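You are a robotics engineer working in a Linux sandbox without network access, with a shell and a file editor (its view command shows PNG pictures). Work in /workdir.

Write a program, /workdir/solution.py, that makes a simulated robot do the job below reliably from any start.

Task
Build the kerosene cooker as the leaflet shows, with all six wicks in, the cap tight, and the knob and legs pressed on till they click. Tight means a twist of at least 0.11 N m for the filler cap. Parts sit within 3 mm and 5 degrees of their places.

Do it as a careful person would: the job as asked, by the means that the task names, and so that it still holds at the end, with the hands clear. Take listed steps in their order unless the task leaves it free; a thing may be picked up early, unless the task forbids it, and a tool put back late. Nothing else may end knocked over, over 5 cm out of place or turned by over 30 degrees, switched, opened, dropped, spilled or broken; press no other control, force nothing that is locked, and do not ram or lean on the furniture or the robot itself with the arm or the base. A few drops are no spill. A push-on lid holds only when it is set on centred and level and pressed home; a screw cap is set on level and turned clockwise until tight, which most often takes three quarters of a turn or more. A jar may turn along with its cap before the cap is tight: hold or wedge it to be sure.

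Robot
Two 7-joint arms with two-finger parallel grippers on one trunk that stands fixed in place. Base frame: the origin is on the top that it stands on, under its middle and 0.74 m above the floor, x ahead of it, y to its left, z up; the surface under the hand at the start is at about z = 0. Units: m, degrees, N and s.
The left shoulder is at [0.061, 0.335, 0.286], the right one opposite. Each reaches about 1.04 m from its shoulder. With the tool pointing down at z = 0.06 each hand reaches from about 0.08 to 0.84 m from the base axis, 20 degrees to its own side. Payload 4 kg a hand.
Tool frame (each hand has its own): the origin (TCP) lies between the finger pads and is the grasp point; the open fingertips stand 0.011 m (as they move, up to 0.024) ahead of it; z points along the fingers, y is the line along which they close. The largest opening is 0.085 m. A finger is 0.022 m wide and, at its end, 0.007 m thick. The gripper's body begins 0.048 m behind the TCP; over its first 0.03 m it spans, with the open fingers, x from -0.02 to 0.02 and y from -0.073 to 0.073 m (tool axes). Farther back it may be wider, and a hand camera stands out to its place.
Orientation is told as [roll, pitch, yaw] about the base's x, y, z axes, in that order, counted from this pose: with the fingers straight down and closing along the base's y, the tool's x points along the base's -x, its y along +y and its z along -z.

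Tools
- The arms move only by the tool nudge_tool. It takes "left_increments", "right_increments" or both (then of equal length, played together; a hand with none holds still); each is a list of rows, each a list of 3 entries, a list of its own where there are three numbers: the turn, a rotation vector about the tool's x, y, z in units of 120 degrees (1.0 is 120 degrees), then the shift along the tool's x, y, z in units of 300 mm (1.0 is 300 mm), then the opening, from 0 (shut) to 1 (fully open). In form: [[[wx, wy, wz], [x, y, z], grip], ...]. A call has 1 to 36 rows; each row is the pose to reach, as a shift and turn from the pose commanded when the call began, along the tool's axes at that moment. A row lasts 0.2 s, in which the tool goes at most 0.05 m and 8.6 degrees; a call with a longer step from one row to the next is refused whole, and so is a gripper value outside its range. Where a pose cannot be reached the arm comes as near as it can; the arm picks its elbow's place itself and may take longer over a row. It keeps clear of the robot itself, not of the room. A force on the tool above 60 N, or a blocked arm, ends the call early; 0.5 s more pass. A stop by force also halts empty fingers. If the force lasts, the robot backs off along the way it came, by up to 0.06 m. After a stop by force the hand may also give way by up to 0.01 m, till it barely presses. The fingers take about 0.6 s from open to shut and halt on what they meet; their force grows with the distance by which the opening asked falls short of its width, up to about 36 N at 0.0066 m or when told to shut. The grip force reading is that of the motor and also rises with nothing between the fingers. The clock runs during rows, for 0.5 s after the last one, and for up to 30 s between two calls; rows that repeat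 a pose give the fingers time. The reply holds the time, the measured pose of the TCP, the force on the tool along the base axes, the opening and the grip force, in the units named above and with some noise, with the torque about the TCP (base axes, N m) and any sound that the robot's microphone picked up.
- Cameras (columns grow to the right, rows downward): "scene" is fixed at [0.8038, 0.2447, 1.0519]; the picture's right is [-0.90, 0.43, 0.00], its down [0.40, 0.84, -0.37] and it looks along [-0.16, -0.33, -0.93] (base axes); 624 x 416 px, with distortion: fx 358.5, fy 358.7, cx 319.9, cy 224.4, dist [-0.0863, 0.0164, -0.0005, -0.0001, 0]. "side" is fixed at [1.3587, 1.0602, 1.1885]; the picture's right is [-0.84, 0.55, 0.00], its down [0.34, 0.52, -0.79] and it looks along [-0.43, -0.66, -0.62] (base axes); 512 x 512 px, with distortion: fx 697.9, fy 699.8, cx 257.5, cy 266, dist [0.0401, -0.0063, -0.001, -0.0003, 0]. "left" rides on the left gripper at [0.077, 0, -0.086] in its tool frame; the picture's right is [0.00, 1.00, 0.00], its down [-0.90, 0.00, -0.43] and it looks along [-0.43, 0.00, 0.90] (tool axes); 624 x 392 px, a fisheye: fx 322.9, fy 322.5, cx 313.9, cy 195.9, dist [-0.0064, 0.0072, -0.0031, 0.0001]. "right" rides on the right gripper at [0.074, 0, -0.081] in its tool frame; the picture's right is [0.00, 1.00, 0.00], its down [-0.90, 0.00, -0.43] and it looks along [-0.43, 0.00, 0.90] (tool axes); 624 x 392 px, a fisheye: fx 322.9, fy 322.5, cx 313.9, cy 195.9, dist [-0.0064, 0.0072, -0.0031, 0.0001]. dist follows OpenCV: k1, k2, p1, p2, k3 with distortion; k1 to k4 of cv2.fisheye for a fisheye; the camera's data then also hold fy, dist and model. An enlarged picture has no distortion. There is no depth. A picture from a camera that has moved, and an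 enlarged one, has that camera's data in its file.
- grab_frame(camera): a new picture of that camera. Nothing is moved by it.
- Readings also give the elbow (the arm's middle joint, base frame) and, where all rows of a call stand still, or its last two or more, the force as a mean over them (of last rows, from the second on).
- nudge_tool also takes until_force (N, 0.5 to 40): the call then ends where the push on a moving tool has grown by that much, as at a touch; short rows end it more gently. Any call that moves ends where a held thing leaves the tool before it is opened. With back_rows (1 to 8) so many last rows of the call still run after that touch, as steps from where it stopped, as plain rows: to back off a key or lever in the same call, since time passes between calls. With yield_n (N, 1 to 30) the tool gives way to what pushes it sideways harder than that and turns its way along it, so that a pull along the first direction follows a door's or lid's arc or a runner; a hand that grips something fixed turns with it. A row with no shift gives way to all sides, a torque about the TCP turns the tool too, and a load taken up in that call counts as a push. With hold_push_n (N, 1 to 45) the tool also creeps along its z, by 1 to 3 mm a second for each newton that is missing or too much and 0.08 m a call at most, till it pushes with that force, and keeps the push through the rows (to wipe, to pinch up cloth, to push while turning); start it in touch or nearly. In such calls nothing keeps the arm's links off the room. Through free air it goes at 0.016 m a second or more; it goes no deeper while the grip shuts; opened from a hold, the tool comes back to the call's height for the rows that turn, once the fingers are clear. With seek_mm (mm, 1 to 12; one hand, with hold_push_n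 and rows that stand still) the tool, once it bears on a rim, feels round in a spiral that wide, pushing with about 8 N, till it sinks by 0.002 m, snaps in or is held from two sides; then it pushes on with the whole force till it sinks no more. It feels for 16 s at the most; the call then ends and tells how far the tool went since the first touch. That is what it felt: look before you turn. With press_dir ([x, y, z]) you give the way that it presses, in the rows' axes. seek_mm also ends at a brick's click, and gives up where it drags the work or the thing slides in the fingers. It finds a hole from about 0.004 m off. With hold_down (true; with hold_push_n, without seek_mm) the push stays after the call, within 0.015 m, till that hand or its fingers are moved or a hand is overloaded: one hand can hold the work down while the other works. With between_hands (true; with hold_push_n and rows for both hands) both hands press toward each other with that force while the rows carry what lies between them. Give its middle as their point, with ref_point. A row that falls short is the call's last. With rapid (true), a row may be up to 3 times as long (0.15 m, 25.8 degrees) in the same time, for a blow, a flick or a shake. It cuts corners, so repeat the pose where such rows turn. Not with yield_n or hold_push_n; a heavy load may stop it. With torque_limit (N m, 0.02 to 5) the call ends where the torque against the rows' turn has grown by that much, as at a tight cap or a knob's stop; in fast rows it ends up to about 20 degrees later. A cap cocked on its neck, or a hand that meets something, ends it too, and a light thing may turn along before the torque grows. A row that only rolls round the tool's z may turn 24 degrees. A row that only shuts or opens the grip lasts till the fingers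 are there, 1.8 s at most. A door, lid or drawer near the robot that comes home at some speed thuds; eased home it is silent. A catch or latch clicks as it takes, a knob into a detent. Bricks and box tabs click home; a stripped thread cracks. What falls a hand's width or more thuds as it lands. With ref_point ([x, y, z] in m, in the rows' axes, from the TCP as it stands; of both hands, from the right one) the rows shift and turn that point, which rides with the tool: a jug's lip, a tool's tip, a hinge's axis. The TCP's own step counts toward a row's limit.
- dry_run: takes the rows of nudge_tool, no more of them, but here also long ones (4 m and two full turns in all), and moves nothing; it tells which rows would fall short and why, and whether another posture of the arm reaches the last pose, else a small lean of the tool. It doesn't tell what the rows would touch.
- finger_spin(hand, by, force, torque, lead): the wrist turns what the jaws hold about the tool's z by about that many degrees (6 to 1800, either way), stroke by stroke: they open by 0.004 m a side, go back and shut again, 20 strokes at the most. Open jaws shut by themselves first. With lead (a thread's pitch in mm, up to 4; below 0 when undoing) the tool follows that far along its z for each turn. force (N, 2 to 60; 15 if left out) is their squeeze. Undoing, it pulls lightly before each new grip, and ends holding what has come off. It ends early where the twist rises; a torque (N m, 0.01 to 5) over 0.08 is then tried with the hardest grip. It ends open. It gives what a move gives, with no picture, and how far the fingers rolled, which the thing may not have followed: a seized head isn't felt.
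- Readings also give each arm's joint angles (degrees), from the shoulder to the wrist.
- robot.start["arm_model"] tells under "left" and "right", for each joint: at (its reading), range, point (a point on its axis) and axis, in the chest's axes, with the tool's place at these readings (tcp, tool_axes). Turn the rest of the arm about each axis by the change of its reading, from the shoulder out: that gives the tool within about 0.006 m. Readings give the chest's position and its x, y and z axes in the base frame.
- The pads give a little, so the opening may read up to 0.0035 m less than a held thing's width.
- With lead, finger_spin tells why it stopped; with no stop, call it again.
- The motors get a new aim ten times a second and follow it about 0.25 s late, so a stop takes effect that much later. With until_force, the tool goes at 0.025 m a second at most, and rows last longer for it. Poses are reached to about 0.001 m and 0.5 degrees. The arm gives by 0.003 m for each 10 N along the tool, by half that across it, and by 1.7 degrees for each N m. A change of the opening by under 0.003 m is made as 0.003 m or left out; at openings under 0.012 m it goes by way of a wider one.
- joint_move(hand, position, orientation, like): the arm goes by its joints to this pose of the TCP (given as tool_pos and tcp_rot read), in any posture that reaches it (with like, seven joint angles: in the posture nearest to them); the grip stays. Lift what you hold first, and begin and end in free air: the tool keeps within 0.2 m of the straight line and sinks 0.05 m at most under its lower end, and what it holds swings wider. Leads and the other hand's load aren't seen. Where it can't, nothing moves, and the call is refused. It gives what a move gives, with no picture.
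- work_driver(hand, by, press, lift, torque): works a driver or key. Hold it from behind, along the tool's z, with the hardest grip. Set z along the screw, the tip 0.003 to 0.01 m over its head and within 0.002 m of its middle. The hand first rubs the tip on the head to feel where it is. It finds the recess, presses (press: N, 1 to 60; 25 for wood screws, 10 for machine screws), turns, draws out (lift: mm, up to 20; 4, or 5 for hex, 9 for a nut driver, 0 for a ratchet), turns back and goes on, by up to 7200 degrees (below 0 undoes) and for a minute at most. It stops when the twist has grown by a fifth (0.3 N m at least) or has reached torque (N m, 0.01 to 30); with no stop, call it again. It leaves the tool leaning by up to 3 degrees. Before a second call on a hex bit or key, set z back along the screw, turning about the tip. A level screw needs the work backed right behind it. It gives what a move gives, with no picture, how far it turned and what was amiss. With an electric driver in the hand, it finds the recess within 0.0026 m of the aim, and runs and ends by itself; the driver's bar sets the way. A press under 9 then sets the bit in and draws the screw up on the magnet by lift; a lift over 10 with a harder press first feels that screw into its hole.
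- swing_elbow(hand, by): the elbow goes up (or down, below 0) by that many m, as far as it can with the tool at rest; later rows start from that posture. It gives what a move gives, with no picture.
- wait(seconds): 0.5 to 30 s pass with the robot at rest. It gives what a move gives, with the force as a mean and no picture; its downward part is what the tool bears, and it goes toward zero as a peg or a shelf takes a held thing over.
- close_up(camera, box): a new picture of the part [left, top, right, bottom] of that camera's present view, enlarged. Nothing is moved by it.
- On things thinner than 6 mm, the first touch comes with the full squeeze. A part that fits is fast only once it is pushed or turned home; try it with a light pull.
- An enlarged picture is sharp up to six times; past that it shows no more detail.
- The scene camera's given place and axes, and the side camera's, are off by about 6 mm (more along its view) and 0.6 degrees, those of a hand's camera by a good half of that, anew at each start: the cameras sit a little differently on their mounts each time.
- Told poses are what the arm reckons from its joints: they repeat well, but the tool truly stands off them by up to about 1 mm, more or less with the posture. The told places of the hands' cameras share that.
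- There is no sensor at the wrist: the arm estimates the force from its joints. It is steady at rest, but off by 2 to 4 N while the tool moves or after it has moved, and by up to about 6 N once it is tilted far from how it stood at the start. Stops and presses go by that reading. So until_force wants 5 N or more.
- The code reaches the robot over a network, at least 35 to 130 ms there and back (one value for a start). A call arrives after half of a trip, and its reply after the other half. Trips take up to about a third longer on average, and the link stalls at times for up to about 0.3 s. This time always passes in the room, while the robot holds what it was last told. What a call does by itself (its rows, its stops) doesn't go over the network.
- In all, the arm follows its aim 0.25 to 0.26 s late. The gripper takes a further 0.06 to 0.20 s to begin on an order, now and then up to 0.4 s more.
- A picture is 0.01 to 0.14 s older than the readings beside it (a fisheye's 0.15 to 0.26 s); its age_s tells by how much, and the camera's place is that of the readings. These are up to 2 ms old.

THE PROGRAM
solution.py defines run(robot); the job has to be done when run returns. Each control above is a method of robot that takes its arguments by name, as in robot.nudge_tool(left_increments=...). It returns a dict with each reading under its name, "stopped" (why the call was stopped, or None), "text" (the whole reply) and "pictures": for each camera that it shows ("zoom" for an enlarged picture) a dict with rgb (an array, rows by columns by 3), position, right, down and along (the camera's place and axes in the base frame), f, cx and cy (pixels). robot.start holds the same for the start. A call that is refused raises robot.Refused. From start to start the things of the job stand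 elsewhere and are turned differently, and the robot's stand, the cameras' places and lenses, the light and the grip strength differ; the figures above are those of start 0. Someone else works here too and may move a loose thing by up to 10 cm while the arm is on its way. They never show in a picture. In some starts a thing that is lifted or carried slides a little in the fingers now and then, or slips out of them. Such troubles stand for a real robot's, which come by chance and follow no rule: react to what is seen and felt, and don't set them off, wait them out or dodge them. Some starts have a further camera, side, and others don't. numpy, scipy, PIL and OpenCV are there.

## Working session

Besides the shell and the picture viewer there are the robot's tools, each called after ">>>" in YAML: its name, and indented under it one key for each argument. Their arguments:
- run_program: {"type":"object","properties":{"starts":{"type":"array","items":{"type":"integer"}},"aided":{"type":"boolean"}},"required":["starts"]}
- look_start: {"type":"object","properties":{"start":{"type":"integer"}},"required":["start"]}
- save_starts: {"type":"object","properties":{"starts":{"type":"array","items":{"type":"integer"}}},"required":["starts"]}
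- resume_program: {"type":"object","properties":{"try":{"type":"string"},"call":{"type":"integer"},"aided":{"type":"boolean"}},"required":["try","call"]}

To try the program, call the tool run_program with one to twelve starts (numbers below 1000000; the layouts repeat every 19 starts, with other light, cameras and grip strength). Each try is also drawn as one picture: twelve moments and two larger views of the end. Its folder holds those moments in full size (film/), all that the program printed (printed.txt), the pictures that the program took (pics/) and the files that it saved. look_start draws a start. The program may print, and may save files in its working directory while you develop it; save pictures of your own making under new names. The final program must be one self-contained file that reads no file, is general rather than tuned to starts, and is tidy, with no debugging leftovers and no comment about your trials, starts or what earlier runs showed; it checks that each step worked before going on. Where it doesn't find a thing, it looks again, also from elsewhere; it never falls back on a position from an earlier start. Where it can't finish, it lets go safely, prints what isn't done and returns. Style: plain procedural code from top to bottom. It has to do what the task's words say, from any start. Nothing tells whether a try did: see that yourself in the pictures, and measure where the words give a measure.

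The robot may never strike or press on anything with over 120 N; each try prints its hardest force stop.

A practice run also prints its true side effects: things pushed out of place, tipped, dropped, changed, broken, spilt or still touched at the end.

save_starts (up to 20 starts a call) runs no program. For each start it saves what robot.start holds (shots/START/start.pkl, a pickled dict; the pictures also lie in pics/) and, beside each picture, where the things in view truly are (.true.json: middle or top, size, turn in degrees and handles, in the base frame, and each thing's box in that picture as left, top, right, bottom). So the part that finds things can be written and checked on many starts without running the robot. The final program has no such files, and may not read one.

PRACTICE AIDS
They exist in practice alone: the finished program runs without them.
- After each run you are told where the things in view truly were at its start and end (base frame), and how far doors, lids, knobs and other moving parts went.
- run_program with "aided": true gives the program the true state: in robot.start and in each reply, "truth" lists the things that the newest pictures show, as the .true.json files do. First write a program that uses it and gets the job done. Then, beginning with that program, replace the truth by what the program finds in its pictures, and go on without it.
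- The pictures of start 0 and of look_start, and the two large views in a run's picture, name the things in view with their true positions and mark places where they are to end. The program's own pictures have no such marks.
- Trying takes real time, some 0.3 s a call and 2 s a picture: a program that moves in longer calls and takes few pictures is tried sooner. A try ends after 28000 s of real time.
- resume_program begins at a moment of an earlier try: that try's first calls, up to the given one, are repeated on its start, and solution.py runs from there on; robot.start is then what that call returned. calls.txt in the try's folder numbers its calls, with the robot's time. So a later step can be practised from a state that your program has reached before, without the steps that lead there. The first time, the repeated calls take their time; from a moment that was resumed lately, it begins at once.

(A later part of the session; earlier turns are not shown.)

```bash
cd /workdir/dev; cat src/80_work.py
```

```text
# ---------------------------------------------------------------- taking and putting down

def lose_sight(name, point):
    S.last_seen[name] = np.array(point)
    S.things.pop(name, None)
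    raise Again(f"the {name} is not where it was")


def look_again(hand, name):
    """Measures a thing from just above it, and looks around if it is not as it was."""
    kind, expected = S.things[name]
    middle = middle_of(kind, expected)
    view = photograph(hand, middle, size_of(kind) + 0.015)
    T, share = refit(name, kind, expected, [view])
    if share < 0.55:
        score, T = settle_on(name, kind, [view], middle, 0.012, 0.0015)
        note("second look", name, share, score, fmt(T))  #DBG
        T, share = refit(name, kind, T, [view], 1.0)
        if score < 0.45 or share < 0.45:
            lose_sight(name, middle)
    T = keep_spin(kind, expected, right_way_round(name, kind, T, [view]))
    note("look", name, share, fmt(T), np.round((T - expected)[:3, 3] / MM, 1))  #DBG
    S.things[name] = (kind, T)
    return T


def check_load(hand):
    held = S.held[hand]
    if width_of(hand) < held.width - 2.5 * MM:
        del S.held[hand]
        print(f"the {held.name} slipped out of the fingers")
        note("dropped", held.name, fmt(tool_pose(hand) @ held.pose))  #DBG
        lose_sight(held.name, middle_of(held.kind, tool_pose(hand) @ held.pose))


def take(name, plan):
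    hand, kind, expected = plan.hand, S.things[name][0], plan.start
    S.things[name] = (kind, expected)
    note("take", name, hand, "lean", plan.grip.lean, plan.grip.from_top, "cost", plan.cost)  #DBG
    make_way(hand)
    S.opening[hand] = plan.width
    hover = shifted(plan.pick, UP * HOVER)
    travel(hand, hover)
    if off_pose(hand, hover):
        S.shunned.append(plan.pick)
        straighten(hand)
        raise Again("the arm did not get there")
    T = look_again(hand, name)
    if np.linalg.norm((T - expected)[:3, 3]) > 0.005 or turn_between(T, expected) > 6:
        raise Again(f"the {name} lies otherwise than planned")
    pick = T @ inverse(expected) @ plan.pick
    S.shunned.append(pick)
    line_to(hand, shifted(pick, UP * min(0.045, SHAPES[kind].height / 2 + 0.012)))
    line_to(hand, pick, 0.004, rest=1, until_force=10)
    if tool_pose(hand)[2, 3] > pick[2, 3] + 0.0025:
        line_to(hand, hover, rest=1)
        raise Again("the fingers met something")
    set_opening(hand, 0)
    note("gripped", width_of(hand) / MM, S.reading[hand + "_finger_force"], np.round((tool_pose(hand) - pick)[:3, 3] / MM, 1))  #DBG
    if not -3.6 * MM < width_of(hand) - plan.grip.thickness < 2.5 * MM or width_of(hand) < 1.2 * MM:
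        set_opening(hand, plan.width)
        line_to(hand, hover, rest=1)
        lose_sight(name, middle_of(kind, T))
    in_tool = inverse(tool_pose(hand)) @ T
    in_tool[1, 3] = (inverse(pick) @ T)[1, 3]
    S.held[hand] = SimpleNamespace(name=name, kind=kind, pose=in_tool, width=width_of(hand), grip=plan.grip,
                                   release=plan.grip.release, origin=T)
    rise(hand, 0.03, 0.008)
    check_load(hand)


def carry(hand, goal):
    """Brings the load to a pose in free air."""
    for _ in range(2):
        tool = goal @ inverse(S.held[hand].pose)
        travel(hand, tool)
        check_load(hand)
        if not off_pose(hand, tool):
            return
    raise Again(f"the arm cannot bring the {S.held[hand].name} to its place")


def measure_load(hand):
    """Finds how the load really sits in the fingers; it may have slid or swung."""
    held = S.held[hand]
    kind, hiding = held.kind, others_than()
    view = photograph(hand, middle_of(kind, tool_pose(hand) @ held.pose), size_of(kind) + 0.008)
    check_load(hand)
    expected, pads = view.tool @ held.pose, view.tool @ pose(UP * 0.015)
    T, share = fit(kind, expected, [view], (0.8, 0.5, 0.4, 0.5, 0.8, 0.5), pads, hiding)
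    loose, loose_share = fit(kind, expected, [view], (2.5, 0.5, 3, 1, 5, 1), pads, hiding, coarse=1.6 * MM)
    if max(share, loose_share) < 0.6:
        slides = [shifted(pads @ turn_y(swing) @ inverse(pads) @ expected, -UP * down * MM)
                  for swing in range(-24, 25, 3) for down in range(-6, 16, 2)]
        for _, rough in best_matches(kind, [view], slides, grid((0, 0), 0.003, 0.0015), 0.0015, 3):
            other = fit(kind, rough, [view], (1.5, 1.5, 1.5, 1, 2, 1), pads, hiding)
            loose, loose_share = max((loose, loose_share), other, key=lambda found: found[1])
    note("load", share, np.round((inverse(view.tool) @ T - held.pose)[:3, 3] / MM, 1), turn_between(T, expected), "loose", loose_share, np.round((inverse(view.tool) @ loose - held.pose)[:3, 3] / MM, 1), turn_between(loose, expected))  #DBG
    if loose_share > share + 0.05:
        T, share = loose, loose_share
    if share > 0.35:
        held.pose = inverse(view.tool) @ keep_spin(kind, expected, T)


def let_go(hand):
    held = S.held.pop(hand)
    S.things[held.name] = (held.kind, tool_pose(hand) @ held.pose)
    set_opening(hand, held.release)
    rise(hand, HOVER, rest=1)


def load_pose(hand):
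    return tool_pose(hand) @ S.held[hand].pose


def lower(hand, goal, force, deeper):
    """Lowers the load to a pose, slowly at the end, and stops where it bears on something."""
    tool = goal @ inverse(S.held[hand].pose)
    start, end = tool_pose(hand), shifted(tool, -UP * deeper)
    near = shifted(tool, UP * min(0.024, start[2, 3] - tool[2, 3]))
    reply = play(hand, between(start, near, 0.004) + between(near, end, 0.002) + [end], until_force=force)
    check_load(hand)
    note("lowered", np.round((load_pose(hand) - goal)[:3, 3] / MM, 1), bool(reply["stopped"]), reply[hand + "_wrist_force"], reply.get("heard", ""))  #DBG


def free_spots(name, near):
    """Level places on the boards and the table with room around them, the handiest first."""
    kind, cloud = S.things[name][0], obstacles([name])
    corners = [apply(T, SHAPES["board"].lines[:, :3]) for other, T in S.things.values() if other == "board"]
    table = cv2.convexHull(np.vstack(corners + list(S.shoulder.values()))[:, :2].astype(np.float32))
    size, spots = size_of(kind), grid(near, 0.44, 0.02)
    inside = np.array([cv2.pointPolygonTest(table, tuple(spot[:2]), True) for spot in spots]) - size
    spots[:, 2] = floor_under(spots, size + 0.008)
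    level = (spots[:, 2] == floor_under(spots, -size - 0.008)) & (spots[:, 2] <= BOARD_TOP)
    away = np.linalg.norm(spots[:, :2] - near[:2], axis=1)
    sound = level & ((inside > 0.02) | (away < MM))
    spots, cloud = spots[sound], cloud[cloud[:, 2] > BOARD_TOP + 0.002][::2]
    gaps = np.linalg.norm(spots[:, None, :2] - cloud[:, :2], axis=2)
    room = gaps.min(axis=1) - size
    headroom = (gaps - 0.6 * cloud[:, 2]).min(axis=1)
    merit = np.minimum(room, 0.06) + 0.5 * np.minimum(headroom, 0.08) - 0.12 * away[sound]
    chosen = []
    for k in np.argsort(-merit):
        if room[k] > 0.012 and all(np.linalg.norm(spots[k] - other) > 0.06 for other in chosen):
            chosen.append(spots[k])
    return chosen[:8]


def put_down(hand, goal):
    held = S.held[hand]
    above = max(lift_needed(goal, box_around(held.kind), obstacles(), 0.0), 0) + 0.02
    carry(hand, shifted(goal, UP * above))
    measure_load(hand)
    goal = keep_spin(held.kind, load_pose(hand), goal)
    line_to(hand, shifted(goal, UP * (above - 0.008)) @ inverse(held.pose), 0.008)
    for _ in range(2):
        lower(hand, goal, 8, 0.3 * MM)
        if (load_pose(hand) - goal)[2, 3] < 0.003:
            break
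    let_go(hand)
    S.things[held.name] = (held.kind, goal)


def put_back_loads():
    """Frees the hands by setting what they hold down where it was taken from."""
    for hand, held in list(S.held.items()):
        try:
            put_down(hand, held.origin)
        except (Again, Trouble, S.robot.Refused):
            if hand in S.held:
                line_to(hand, shifted(tool_pose(hand), -UP * load_pose(hand)[2, 3]), until_force=8)
                let_go(hand)


def set_aside(name, plan_onward):
    """Stands a thing up on a free spot from which it can be taken to its place. One that is upside
    down or hemmed in is first laid on its side, or just moved to where there is room."""
    kind, T = S.things[name]
    form, spots = SHAPES[kind], free_spots(name, middle_of(kind, T))
    upright = [turn_z(a) for a in range(0, 360, 15)]
    on_side = [pose(UP * form.radius) @ turn @ turn_y(side) @ pose(-UP * form.height / 2)
               for turn in upright for side in (90, -90)]
    upside_down = [end_for_end(kind, turn) for turn in upright]
    ladder = [upright] * (form.radius > 0.01) + [on_side] * (kind in CAN_LIE) + [upside_down] * (kind in CAN_FLIP)

    def plan_to(start, stances, spot):
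        return plan_move(name, start, [shifted(stance, spot) for stance in stances], GRIPS[kind], 0.04)

    for rung, stances in enumerate(ladder):
        plans = []
        for spot in spots if tilt_of(stances[0]) > tilt_of(T) - 125 else ():
            plan = plan_to(T, stances, spot)
            onward = plan and (plan_to(plan.goal, ladder[rung - 1], spot) if rung else plan_onward(plan.goal))
            if onward:
                plans.append((plan.cost + onward.cost + 0.15 * len(plans), plan))
            if len(plans) == 3:
                break
        if plans:
            plan = min(plans, key=lambda choice: choice[0])[1]
            note("set aside", name, fmt(plan.goal))  #DBG
            take(name, plan)
            put_down(plan.hand, plan.goal)
            return
    raise Trouble(f"there is no way to grip the {name}")


# ---------------------------------------------------------------- building

def step(name, kind, at, seat, entry):
    """A part goes at (x, y) on the tank, with its foot at the height seat; it engages below entry."""
    return SimpleNamespace(name=name, kind=kind, seat=pose(np.array([*at, seat]) * MM), depth=(entry - seat) * MM)


STEPS = ([step("knob", "knob", SPINDLE, 61, 73), step("cap", "cap", NECK, 57.5, 67)]
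         + [step(f"wick {k + 1}", "wick", at, 67, 87) for k, at in enumerate(TUBES)]
         + [step("small sleeve", "small sleeve", (0, 0), 67, 79), step("wide sleeve", "wide sleeve", (0, 0), 61, 67),
            step("spreader", "spreader", (0, 0), 125, 132), step("shield", "shield", (0, 0), 55, 61)]
         + [step(f"leg {k + 1}", "leg", at, 55, 71) for k, at in enumerate(SOCKETS)]
         + [step("ring", "ring", (0, 0), 163, 176)])
LEFT_TO_GO = {"knob": 0.0075, "cap": 0.0062, "leg": 0.009, "wick": 0.012, "small sleeve": 0.006, "ring": 0.006}


def seat_of(job):
    return S.things["tank"][1] @ job.seat


def move_tank(T):
    """Notes the tank's new pose, and with it that of all that is on it."""
    change = pose(T[:3, 3]) @ turn_z(heading(T[:3, 0])) @ inverse(S.things["tank"][1])
    for name in ["tank"] + S.done:
        S.things[name] = (S.things[name][0], change @ S.things[name][1])


def measure_place(hand, job):
    """Measures the tank afresh around a part's place. Returns how far that place has moved."""
    held, tank, seat = S.held.get(hand), S.things["tank"][1], seat_of(job)
    point = apply(tank, (*job.seat[:2, 3] * 0.7, 0.065))
    view = photograph(hand, point, 0.075 if SHAPES[job.kind].radius < 0.015 and job.kind != "leg" else 0.11)
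    hiding = others_than("tank") + ([(held.kind, view.tool @ held.pose)] if held else [])
    T, share = fit("tank", tank, [view], (1.5, 1.5, 0.4, 0.05, 0.05, 0.5), pose(point), hiding, coarse=1.2 * MM)
    note("tank", share, fmt(T), np.round((T - tank)[:3, 3] / MM, 1))  #DBG
    if share < 0.5:
        T = find_tank(hand)
    move_tank(T)
    return np.linalg.norm((seat_of(job) - seat)[:3, 3])


def find_tank(hand):
    """Looks for the tank from higher up, where it has been moved."""
    tank, held = S.things["tank"][1], S.held.get(hand)
    view = look_at(hand, apply(tank, UP * 0.06), 0.2, 0.36, off_axis=-8 if held else 12)
    rough = best_matches("tank", [view], [pose(turn=tank[:3, :3]) @ turn_z(a) for a in range(-45, 46, 3)],
                         grid(tank[:2, 3], 0.12, 0.003), 0.003)[0][1]
    T, share = fit("tank", rough, [view], (4, 4, 0.4, 0.05, 0.05, 3), coarse=1.6 * MM)
    note("find tank", share, fmt(T))  #DBG
    return T if share > 0.3 else tank


def hover_height(job):
    return lift_needed(seat_of(job), box_around(job.kind), obstacles([job.name]), 0.0) + 0.018


def plan_mount(job, T):
    grips = [grip for grip in GRIPS[job.kind] if grip.from_top
             and abs(grip.lean) <= {"cap": 0, "knob": 30}.get(job.kind, 61)]
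    seat = seat_of(job)
    return plan_move(job.name, T, [seat @ spin for spin in spins_of(job.kind)], grips, hover_height(job),
                     seat[:3, 3] + UP * (job.depth + 0.002) if job.kind == "leg" else None)


def feel_in(hand, job, goal):
    """Lets the load bear lightly on its place and feel round until it sinks in."""
    line_to(hand, shifted(goal, UP * (job.depth + 0.003)) @ inverse(S.held[hand].pose), 0.003, rest=1)
    tool = tool_pose(hand)
    reply = play(hand, [tool] * 2, hold_push_n=5, seek_mm=4, press_dir=(-tool[2, :3]).tolist())
    check_load(hand)
    note("felt", np.round((load_pose(hand) - goal)[:3, 3] / MM, 1), reply["stopped"], reply.get(f"the {hand} tool went since the first touch"), reply.get("heard", ""))  #DBG


def insert(hand, job, goal):
    """Brings the load over its place, measures both and lowers it in. The knob and the cap fit so
    closely that they are felt in, as is any other part that lands on a rim."""
    held, above = S.held[hand], hover_height(job)
    in_tank = keep_spin(job.kind, inverse(S.things["tank"][1]) @ goal, job.seat)
    for attempt in range(4):
        for _ in range(3):
            hover = shifted(S.things["tank"][1] @ in_tank, UP * above)
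            carry(hand, hover)
            if measure_place(hand, job) < 0.008 and not off_pose(hand, hover @ inverse(held.pose)):
                break
        measure_load(hand)
        goal = S.things["tank"][1] @ in_tank
        line_to(hand, shifted(goal, UP * (above - 0.009)) @ inverse(held.pose), 0.006)
        if job.kind in ("knob", "cap") or attempt % 2:
            if above > job.depth + 0.02:
                lower(hand, shifted(goal, UP * (job.depth + 0.006)), 10, 0)
            feel_in(hand, job, goal)
        else:
            lower(hand, goal, 10, 1.5 * MM)
        off = (load_pose(hand) - goal)[:3, 3]
        if off[2] < LEFT_TO_GO.get(job.kind, 0.0035) and np.linalg.norm(off[:2]) < 0.007:
            return
        rise(hand, above - off[2], 0.006, rest=1)
    raise Again(f"the {job.name} does not go into its place")


def press_home(hand, job):
    """Presses a knob or leg down in the grip; it may slide in the fingers before it clicks."""
    end = shifted(tool_pose(hand), -UP * ((load_pose(hand) - seat_of(job))[2, 3] + 0.006))
    reply = line_to(hand, end, 0.001, rest=2, until_force=22)
    note("press", np.round((load_pose(hand) - seat_of(job))[:3, 3] / MM, 1), bool(reply["stopped"]), reply[hand + "_wrist_force"], reply.get("heard", ""))  #DBG


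def push_on(job):
    """Presses a knob or leg down with the shut fingertips. Returns the hand that did it."""
    top = seat_of(job) @ pose(UP * SHAPES[job.kind].height)
    cloud, choices = obstacles([job.name]), []
    for hand in HANDS:
        for lean in (0, 15, -15, 28, -28):
            tips = pose((0, 3.5 * MM * (job.kind == "leg"), 0)) @ turn_y(lean) @ DOWN @ pose(
                (9.5 * MM * -np.sign(lean), 0, -finger_tip(0)))
            tools = [top @ spin @ tips for spin in spins_of(job.kind)]
            choices += [(cost + abs(lean) / 8 + np.abs(joints - joints_of(hand)).max() / 200, hand, T)
                        for cost, T, joints in usable(hand, tools, 0, cloud, 0.03)]
    if not choices:
        raise Trouble(f"no hand can press the {job.name}")
    _, hand, T = min(choices, key=lambda choice: choice[0])
    make_way(hand)
    S.opening[hand] = 0
    travel(hand, shifted(T, UP * 0.03))
    line_to(hand, shifted(T, UP * 0.012))
    clicks = S.clicks
    for force in (25, 38):
        reply = line_to(hand, shifted(T, -UP * 0.014), 0.0015, rest=2, until_force=force)
        note("push", np.round((tool_pose(hand) - T)[:3, 3] / MM, 1), bool(reply["stopped"]), reply[hand + "_wrist_force"], reply.get("heard", ""))  #DBG
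        if S.clicks > clicks:
            break
    line_to(hand, shifted(T, UP * 0.03))
    S.opening[hand] = 0.04
    rise(hand, 0.025, rest=2)
    return hand


def measure_seated(hand, job):
    """Looks at a part in its place. Returns its pose there and how clearly it shows."""
    kind = job.kind
    seat = keep_spin(kind, S.things[job.name][1], seat_of(job))
    view = photograph(hand, middle_of(kind, seat), size_of(kind) + 0.02)
    slack = (0.25, 0.25, 2, 0.5, 0.5, 1) if SHAPES[kind].radius < 0.015 else (0.6, 0.6, 2, 1, 1, 1)
    T, share = max((fit(kind, shifted(seat, UP * up), [view], slack, seat, others_than(job.name), coarse=1.2 * MM)
                    for up in (0, job.depth / 2)), key=lambda found: found[1])
    note("seat", job.name, share, np.round((T - seat)[:3, 3] / MM, 1), tilt_of(T))  #DBG
    return T, share


def square_up(hand, job):
    """Takes the cap anew on its neck, with the tool upright and right over it."""
    held = S.held[hand]
    cap = keep_spin("cap", load_pose(hand), pose(load_pose(hand)[:3, 3]))
    tool = keep_spin("cap", tool_pose(hand), cap @ held.grip.tool)
    if off_pose(hand, tool) or np.linalg.norm((tool_pose(hand) - tool)[:2, 3]) > 0.002:
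        set_opening(hand, held.release + 0.004)
        line_to(hand, shifted(tool, UP * 0.006), 0.004)
        line_to(hand, tool, 0.002, rest=1)
        set_opening(hand, 0)
        held.pose = inverse(tool_pose(hand)) @ cap


def screw_on(hand, job):
    """Turns the cap till the wrist feels it tight. One that binds long before the thread's end sits
    askew, and is undone to be set on anew."""
    square_up(hand, job)
    turned = 0
    for _ in range(8):
        reply = command("finger_spin", hand=hand, by=max(800 - turned, 150), torque=0.2, lead=2.0)
        rolled = abs(reply.get("fingers rolled", 0))
        turned, tight = turned + rolled, "twist" in str(reply["stopped"]) and rolled < 15
        note("spin", reply["stopped"], turned, reply.get("heard", ""), np.round((load_pose(hand) - seat_of(job))[:3, 3] / MM, 1))  #DBG
        if tight or turned > 1500:
            break
    if tight and turned > 560:
        S.held[hand].release = width_of(hand)
        return
    command("finger_spin", hand=hand, by=-min(turned + 180, 900), force=40, lead=-2.0)
    set_opening(hand, 0)
    line_to(hand, shifted(tool_pose(hand), UP * 0.02), 0.002, until_force=6)
    raise Again("the cap did not screw on")


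def check_seat(hand, job):
    """Looks whether a part sits in its place, from a second side if in doubt; otherwise notes where it is."""
    seat, slim = seat_of(job), SHAPES[job.kind].radius < 0.015
    for second in (False, True):
        if second:
            aside = polar(0.1, heading(tool_pose(hand)[:3, 0]) + 90)
            travel(hand, look_pose(hand, middle_of(job.kind, seat), size_of(job.kind) + 0.2, aside=aside))
            measure_place(hand, job)
        T, share = measure_seated(hand, job)
        off = (T - seat_of(job))[:3, 3]
        if share > 0.35 and tilt_of(T) < (5 if slim else 2.5) and off[2] < (0.004 if slim else 0.0028):
            S.things[job.name] = (job.kind, keep_spin(job.kind, T, seat_of(job)))
            return
    if share < 0.35:
        lose_sight(job.name, middle_of(job.kind, seat))
    S.things[job.name] = (job.kind, T)
    raise Again(f"the {job.name} does not sit right")


def mount(job):
    if job.name not in S.things:
        find(job.name, job.kind)
    plan = plan_mount(job, S.things[job.name][1])
    if plan is None and examine(job.name, job.kind, middle_of(*S.things[job.name])):
        plan = plan_mount(job, S.things[job.name][1])
    if plan is None:
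        set_aside(job.name, lambda T: plan_mount(job, T))
        raise Again(f"the {job.name} has been set down for a new grip")
    hand = plan.hand
    take(job.name, plan)
    clicks = S.clicks
    insert(hand, job, plan.goal)
    if job.kind == "cap":
        screw_on(hand, job)
    if job.kind in ("knob", "leg") and S.clicks == clicks:
        press_home(hand, job)
    let_go(hand)
    if job.kind in ("knob", "leg") and S.clicks == clicks:
        hand = push_on(job)
    measure_seated(hand, job) if job.kind in ("knob", "leg", "cap") else 0  #DBG
    if job.kind == "cap" or job.kind in ("knob", "leg") and S.clicks > clicks:
        S.things[job.name] = (job.kind, seat_of(job))
    else:
        check_seat(hand, job)
    if job.kind in ("knob", "leg") and S.clicks == clicks:
        print(f"the {job.name} is in its place, but was not heard to click")
    S.done.append(job.name)
    S.shunned.clear()


def complete(job):
    for _ in range(10):
        try:
            return mount(job)
        except (Again, S.robot.Refused) as reason:
            print(reason)
            note("again:", reason)  #DBG
            put_back_loads()
    raise Trouble(f"the {job.name} could not be fitted")


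def survey():
    """Finds all the things, starting from the scene camera's view or else from that of a hand."""
    for camera in ("scene",) + HANDS:
        try:
            find_layout(camera)
            views = []
            for hand, row, kinds in (("right", "leg", ("shield", "wide sleeve", "small sleeve", "spreader", "cap")),
                                     ("left", "wick", ("ring", "knob"))):
                calibrate(hand, yaw_known=hand == "left")
                views += survey_views(hand, S.things[hand + " board"][1][:3, 3])
                survey_board(hand, views[-2:], row, kinds)
            rough = S.things["leaflet"][1]
            T, share = fit("leaflet", rough, views, (10, 10, 0.1, 0.1, 0.1, 1.5), pose(rough[:3, 3]), coarse=5 * MM)
            note("leaflet", share, fmt(inverse(rough) @ T))  #DBG
            S.things["leaflet"] = ("leaflet", T if share > 0.4 else rough)
            return
        except (Again, Trouble) as reason:
            if S.bumps > 2:
                raise
            print(reason)
    raise Trouble("the work was not found")


def run(robot):
    set_up(robot)
    try:
        survey()
        for job in STEPS:
            complete(job)
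        print("the cooker is built")
    except (Again, Trouble, robot.Refused) as reason:
        print(f"stopped: {reason}; not done:", ", ".join(job.name for job in STEPS if job.name not in S.done))
        note("stopped:", reason)  #DBG
        put_back_loads()
    for hand in HANDS:
        try:
            go_home(hand)
        except (Again, Trouble, robot.Refused) as reason:
            print(reason)
    note("end", len(S.done))  #DBG
```

```bash
cd /workdir/dev; cat src/40_arms.py
```

```text
# ---------------------------------------------------------------- the arms and the room they need

UPPER_ARM, FOREARM, WRIST_TO_TOOL = 0.4208, 0.3143, 0.3095
JOINT_SIGNS = {"left": np.array([-1, 1, 1, 1, 1, 1, 1]), "right": np.array([1, 1, -1, 1, -1, 1, -1])}
JOINT_LIMITS = np.array([165, 115, 165, 141, 160, 111, 158])
OPEN = 0.085


def command(name, **arguments):
    reply = getattr(S.robot, name)(**arguments)
    S.reading.update(reply)
    S.clicks += any(sound in str(reply.get("heard", "")) for sound in ("snap", "click"))
    trace(name, arguments, reply)  #DBG
    return reply


def tool_pose(hand):
    turn = Rotation.from_euler("xyz", S.reading[hand + "_tcp_rot"], degrees=True).as_matrix()
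    return pose(S.reading[hand + "_tool_pos"], turn) @ DOWN


def joints_of(hand):
    return np.array(S.reading[hand + "_joint angles"])


def width_of(hand):
    return S.reading[hand + "_gripper_width"]


def arm_links(hand, joints):
    """The elbow's and the wrist's place and the tool's pose at these joint angles."""
    a = joints * JOINT_SIGNS[hand]
    elbow = pose(S.shoulder[hand]) @ turn_z(a[0]) @ turn_y(a[1]) @ pose(UP * UPPER_ARM)
    wrist = elbow @ turn_z(a[2]) @ turn_y(a[3]) @ pose(UP * FOREARM)
    tool = wrist @ turn_z(a[4]) @ turn_y(a[5]) @ turn_z(a[6] + 180) @ pose(UP * WRIST_TO_TOOL)
    return elbow[:3, 3], wrist[:3, 3], tool


def elbow_axes(hand, wrist):
    out = unit(wrist - S.shoulder[hand])
    up = unit(UP - out * out[2])
    return out, up, np.cross(up, out) * (1 if hand == "left" else -1)


def swivel_of(hand):
    """By how many degrees the elbow is swung outward from straight up."""
    elbow, wrist, _ = arm_links(hand, joints_of(hand))
    _, up, side = elbow_axes(hand, wrist)
    return heading([(elbow - S.shoulder[hand]) @ up, (elbow - S.shoulder[hand]) @ side])


def posture(hand, T, swivel=15):
    """Joint angles for a tool pose with the elbow up, or None if it is not well within reach."""
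    wrist = apply(T, (0, 0, -WRIST_TO_TOOL))
    span = np.linalg.norm(wrist - S.shoulder[hand])
    if not 0.2 < span < 0.716:
        return None
    out, up, side = elbow_axes(hand, wrist)
    along = (UPPER_ARM ** 2 - FOREARM ** 2 + span ** 2) / (2 * span)
    rise, swing = polar(np.sqrt(max(UPPER_ARM ** 2 - along ** 2, 0)), swivel)
    upper = unit(out * along + up * rise + side * swing)
    forward = 1 if upper[:2] @ out[:2] > 0 else -1
    a1, a2 = heading(upper * forward), forward * angle_between(upper, UP)
    A = (turn_z(a1) @ turn_y(a2))[:3, :3]
    lower = A.T @ (wrist - S.shoulder[hand] - upper * UPPER_ARM)
    a3, a4 = heading(lower), angle_between(lower, UP)
    M = (A @ (turn_z(a3) @ turn_y(a4))[:3, :3]).T @ (T @ turn_z(180))[:3, :3]
    joints = np.array([a1, a2, a3, a4, heading(M[:, 2]), angle_between(M[:, 2], UP), heading([-M[2, 0], M[2, 1]])])
    return joints * JOINT_SIGNS[hand] if (np.abs(joints) < JOINT_LIMITS).all() and joints[5] > 12 else None


def strain(joints):
    """Grows from 0 as a posture nears a joint's limit or the arm's full stretch."""
    return (np.sum(np.clip((np.abs(joints) - JOINT_LIMITS) / 30 + 1, 0, 1) ** 2)
            + np.clip((45 - joints[3]) / 20, 0, 1) ** 2 + np.clip((35 - joints[5]) / 20, 0, 1) ** 2)


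def surface_points(kind, rise=0.012):
    """Points all over a thing, in its own frame, to keep the hands off."""
    if kind == "leaflet":
        k, y = np.meshgrid(np.linspace(0, 1.06, 22), np.linspace(-0.225, 0.225, 31))
        return np.c_[0.008 - 0.16 * k.ravel(), y.ravel(), 0.258 * k.ravel()]
    if kind == "board":
        return np.vstack([np.linspace(line[:3], line[3:], 60) for line in SHAPES[kind].lines])
    points = []
    for inner, outer, z0, z1, x, y in SHAPES[kind].solids:
        levels = [(outer, z) for z in np.linspace(z0, z1, int((z1 - z0) / rise) + 2)]
        for r, z in levels + [(r, z1) for r in np.arange(inner, outer - 0.002, 0.008)]:
            points += [(x + dx, y + dy, z) for dx, dy, _ in around(r, z, int(2 * np.pi * r / 0.006) + 4)]
    return np.array(points)


SURFACES = {kind: surface_points(kind) for kind in SHAPES}


def obstacles(without=(), posts=True):
    carried = [held.name for held in S.held.values()]
    clouds = [apply(T, SURFACES[kind]) for name, (kind, T) in S.things.items()
              if name not in without and name not in carried]
    if posts:
        clouds.append([(x + dx, y + dy, z)
                       for x, y, top in ((0, 0, 0.7), (*S.shoulder["left"][:2], 0.2), (*S.shoulder["right"][:2], 0.2))
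                       for z in np.arange(0, top, 0.025) for dx, dy, _ in around(0.06, z, 14)])
    return np.vstack([np.zeros((1, 3))] + clouds)


def floor_under(points, margin=0.0):
    """The height of the table, board or tank under each point."""
    height = np.zeros(np.shape(points)[:-1])
    for kind, T in S.things.values():
        if kind == "board":
            local = np.abs(apply(inverse(T), points)[..., :2])
            height = np.maximum(height, BOARD_TOP * (local < np.array([0.15, 0.14]) + margin).all(axis=-1))
        for radius, level in TANK_LEVELS if kind == "tank" else ():
            away = np.linalg.norm(points[..., :2] - T[:2, 3], axis=-1)
            height = np.maximum(height, level * MM * (away < radius * MM + margin))
    return height


def floor_gap(T, boxes):
    corners = apply(T, np.stack([np.where(pick, boxes[:, 1], boxes[:, 0]) for pick in np.ndindex(2, 2, 2)]))
    return (corners[..., 2] - floor_under(corners)).min()


def hand_clearance(T, width, cloud):
    """How far the hand stays off the points, 0.04 m at most, and off the floor."""
    boxes, local = hand_boxes(width), apply(inverse(T), cloud)
    low, high = boxes[:, 0], boxes[:, 1]
    local = local[((local > low.min(axis=0) - 0.04) & (local < high.max(axis=0) + 0.04)).all(axis=1)]
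    outside = np.maximum(low[:, None] - local, local - high[:, None])
    gaps = np.linalg.norm(np.maximum(outside, 0), axis=2) + np.minimum(outside.max(axis=2), 0)
    return gaps.min(initial=0.04), floor_gap(T, boxes)


def arm_clearance(hand, joints, cloud):
    elbow, wrist, _ = arm_links(hand, joints)
    cloud = cloud[(cloud[:, 2] > min(wrist[2], elbow[2], 0.28) - 0.1)
                  & (np.linalg.norm(cloud[:, :2] - S.shoulder[hand][:2], axis=1) > 0.07)]
    links = np.vstack([np.linspace(S.shoulder[hand], elbow, 10), np.linspace(elbow, wrist, 8)])
    return np.linalg.norm(cloud[:, None] - links, axis=2).min(initial=1) - 0.05


def box_around(kind):
    form = SHAPES[kind]
    return np.array([[(-form.radius, -form.radius, 0), (form.radius, form.radius, form.height)]])


def lift_needed(T, boxes, cloud, margin):
    """How far boxes, given in the frame T, must rise to pass over the points and the floor."""
    boxes = boxes + np.array([-margin, margin])[:, None]
    span = apply(T, np.stack([np.where(pick, boxes[:, 1], boxes[:, 0]) for pick in np.ndindex(2, 2, 2)]))[..., :2]
    cloud = cloud[((cloud[:, :2] > span.min(axis=(0, 1))) & (cloud[:, :2] < span.max(axis=(0, 1)))).all(axis=1)]
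    local, ray = apply(inverse(T), cloud), np.where(np.abs(T[2, :3]) < 1e-6, 1e-6, T[2, :3])
    a, b = (boxes[:, None, 0] - local) / ray, (boxes[:, None, 1] - local) / ray
    enter, leave = np.minimum(a, b).max(axis=2), np.maximum(a, b).min(axis=2)
    return (-enter[enter < leave]).max(initial=-floor_gap(T, boxes))


# ---------------------------------------------------------------- moving

def play(hand, path, **options):
    """Runs the tool through a list of poses, one for each row. Returns the last reply."""
    while True:
        start = inverse(tool_pose(hand))
        rows = []
        for T in path[:36]:
            step = start @ T
            if rows and turn_between(step, np.eye(4)) > 170:
                break
            rows.append([(np.degrees(rotvec_of(step)) / 120).tolist(), (step[:3, 3] / 0.3).tolist(),
                         S.opening[hand] / OPEN])
        reply = command("nudge_tool", **{hand + "_increments": rows}, **options)
        rest = path[len(rows):]
        if reply["stopped"] or not rest:
            return reply
        path = between(tool_pose(hand), rest[0], 0.04) + rest[1:]


def between(A, B, step, turn=7.0):
    """Poses on the straight way from A to B, at most step m and turn degrees apart."""
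    count = int(max(np.linalg.norm(B[:3, 3] - A[:3, 3]) / step, turn_between(A, B) / turn)) + 1
    rotvec = rotvec_of(inverse(A) @ B)
    return [shifted(A @ turn_by(rotvec * k / count), (B[:3, 3] - A[:3, 3]) * k / count) for k in range(1, count + 1)]


def line_to(hand, goal, step=0.015, rest=0, **options):
    return play(hand, between(tool_pose(hand), goal, step, 4.0) + [goal] * rest, **options)


def rise(hand, by, step=0.012, rest=0):
    return line_to(hand, shifted(tool_pose(hand), UP * by), step, rest)


def set_opening(hand, width):
    S.opening[hand] = float(np.clip(width, 0, OPEN))
    return play(hand, [tool_pose(hand)] * (2 if width > 0 else 4))


def within_reach(hand, T):
    """The pose, leaned about the fingertips as far as it takes to bring the wrist within reach."""
    for _ in range(25):
        arm = apply(T, (0, 0, -WRIST_TO_TOOL)) - S.shoulder[hand]
        span = np.linalg.norm(arm)
        if 0.24 < span < 0.718:
            break
        axis = unit(np.cross(T[:3, 2], arm)) * np.radians(1.5 if span > 0.5 else -1.5)
        T = pose(T[:3, 3], turn_by(axis)[:3, :3] @ T[:3, :3])
    return T


def crossing(hand, start, goal):
    """Poses straight across from start to goal, on which the tool turns the way its joints allow."""
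    first, last = joints_of(hand), posture(hand, goal, np.clip(swivel_of(hand), 0, 30))
    last = posture(hand, goal) if last is None else last
    if last is None:
        return [start] + between(start, goal, 0.015, 5.0)
    errors = [rotvec_of(inverse(arm_links(hand, q)[2]) @ T) for q, T in ((first, start), (last, goal))]
    count = int(max(np.linalg.norm(goal[:2, 3] - start[:2, 3]) / 0.015, np.abs(last - first).max() / 8)) + 1
    path = []
    for k in np.linspace(0, 1, count + 1):
        T = arm_links(hand, first + k * (last - first))[2] @ turn_by(errors[0] + k * (errors[1] - errors[0]))
        T[:3, 3] = start[:3, 3] + k * (goal[:3, 3] - start[:3, 3])
        path.append(T)
    return path


def paced(corners, step):
    """Rows along a chain of poses, which start and end gently."""
    fine = [corners[0]]
    for T in corners[1:]:
        fine += between(fine[-1], T, step / 6, 7.6 / 6)
    effort = np.cumsum([0] + [max(np.linalg.norm(A[:3, 3] - B[:3, 3]) / step, turn_between(A, B) / 7.6)
                              for A, B in zip(fine, fine[1:])])
    rows, k = [], 0
    while k < len(fine) - 1:
        stride = min(1, 0.4 + 0.6 * effort[k], 0.3 + 0.4 * (effort[-1] - effort[k]))
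        k = max(k + 1, np.searchsorted(effort, effort[k] + stride, side="right") - 1)
        rows.append(fine[k])
    return rows


def travel(hand, goal):
    """Goes to a pose in free air, over all that stands on the way. A load is kept low."""
    if swivel_of(hand) > 36 and joints_of(hand)[6] < 130:
        command("swing_elbow", hand=hand, by=0.2)
    start, cloud, held = tool_pose(hand), obstacles(posts=False), S.held.get(hand)
    boxes = np.vstack([hand_boxes(width_of(hand)), hand_boxes(S.opening[hand])])
    straight = crossing(hand, start, goal)
    heights = np.array([T[2, 3] for T in straight])
    way = np.arange(len(straight)) * max(np.linalg.norm(goal[:2, 3] - start[:2, 3]) / len(straight), 0.006)
    if held:
        heights[1:-1] = 0
    path, margin = straight, 0.016 + 0.03 * S.bumps
    for _ in range(2):
        needed = [T[2, 3] + max(lift_needed(T, boxes, cloud, margin),
                                lift_needed(T @ held.pose, box_around(held.kind), cloud, margin) if held else -1)
                  for T in path]
        slopes = 1.2 * np.maximum(np.abs(way - way[:, None]) - 0.017, 0)
        heights = (np.maximum(heights, needed) - slopes).max(axis=1) if held else np.maximum(
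            heights, (needed - slopes / 2).max(axis=1))
        path = [within_reach(hand, pose((*T[:2, 3], z), T[:3, :3])) for T, z in zip(straight, heights)]
    reply = play(hand, paced([start] + path + [goal], 0.03 if held else 0.044) + [goal])
    if not reply["stopped"] and off_pose(hand, goal):
        reply = line_to(hand, goal, rest=1)
    if reply["stopped"] and "left the tool" not in reply["stopped"]:
        S.bumps += 1
        rise(hand, 0.05)
        raise (Again if S.bumps < 3 else Trouble)(f"the {hand} hand met something on its way")


def off_pose(hand, goal):
    T = tool_pose(hand)
    return np.linalg.norm(T[:3, 3] - goal[:3, 3]) > 0.004 or turn_between(T, goal) > 2.5


def home_pose(hand):
    """High and out to the hand's own side, with the wrist in the middle of its range."""
    side = 25 if hand == "left" else -25
    return pose(S.shoulder[hand] + (*polar(0.42, side), 0.06)) @ turn_z(side + 180) @ DOWN


def straighten(hand):
    """Brings the arm home by its joints, which also puts the elbow back up."""
    T = tool_pose(hand)
    if T[2, 3] < 0.33:
        line_to(hand, within_reach(hand, shifted(T, UP * (0.34 - T[2, 3]))), 0.03)
    goal = home_pose(hand)
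    angles = Rotation.from_matrix((goal @ DOWN)[:3, :3]).as_euler("xyz", degrees=True)
    command("joint_move", hand=hand, position=goal[:3, 3].tolist(), orientation=angles.tolist(),
            like=posture(hand, goal).tolist())


def go_home(hand):
    if np.linalg.norm(tool_pose(hand)[:3, 3] - home_pose(hand)[:3, 3]) > 0.02:
        travel(hand, home_pose(hand))


def make_way(hand):
    """Gets a hand ready for work and the other one out of its way."""
    go_home(HANDS[hand == "left"])
    if not -25 < swivel_of(hand) < 75:
        straighten(hand)
```

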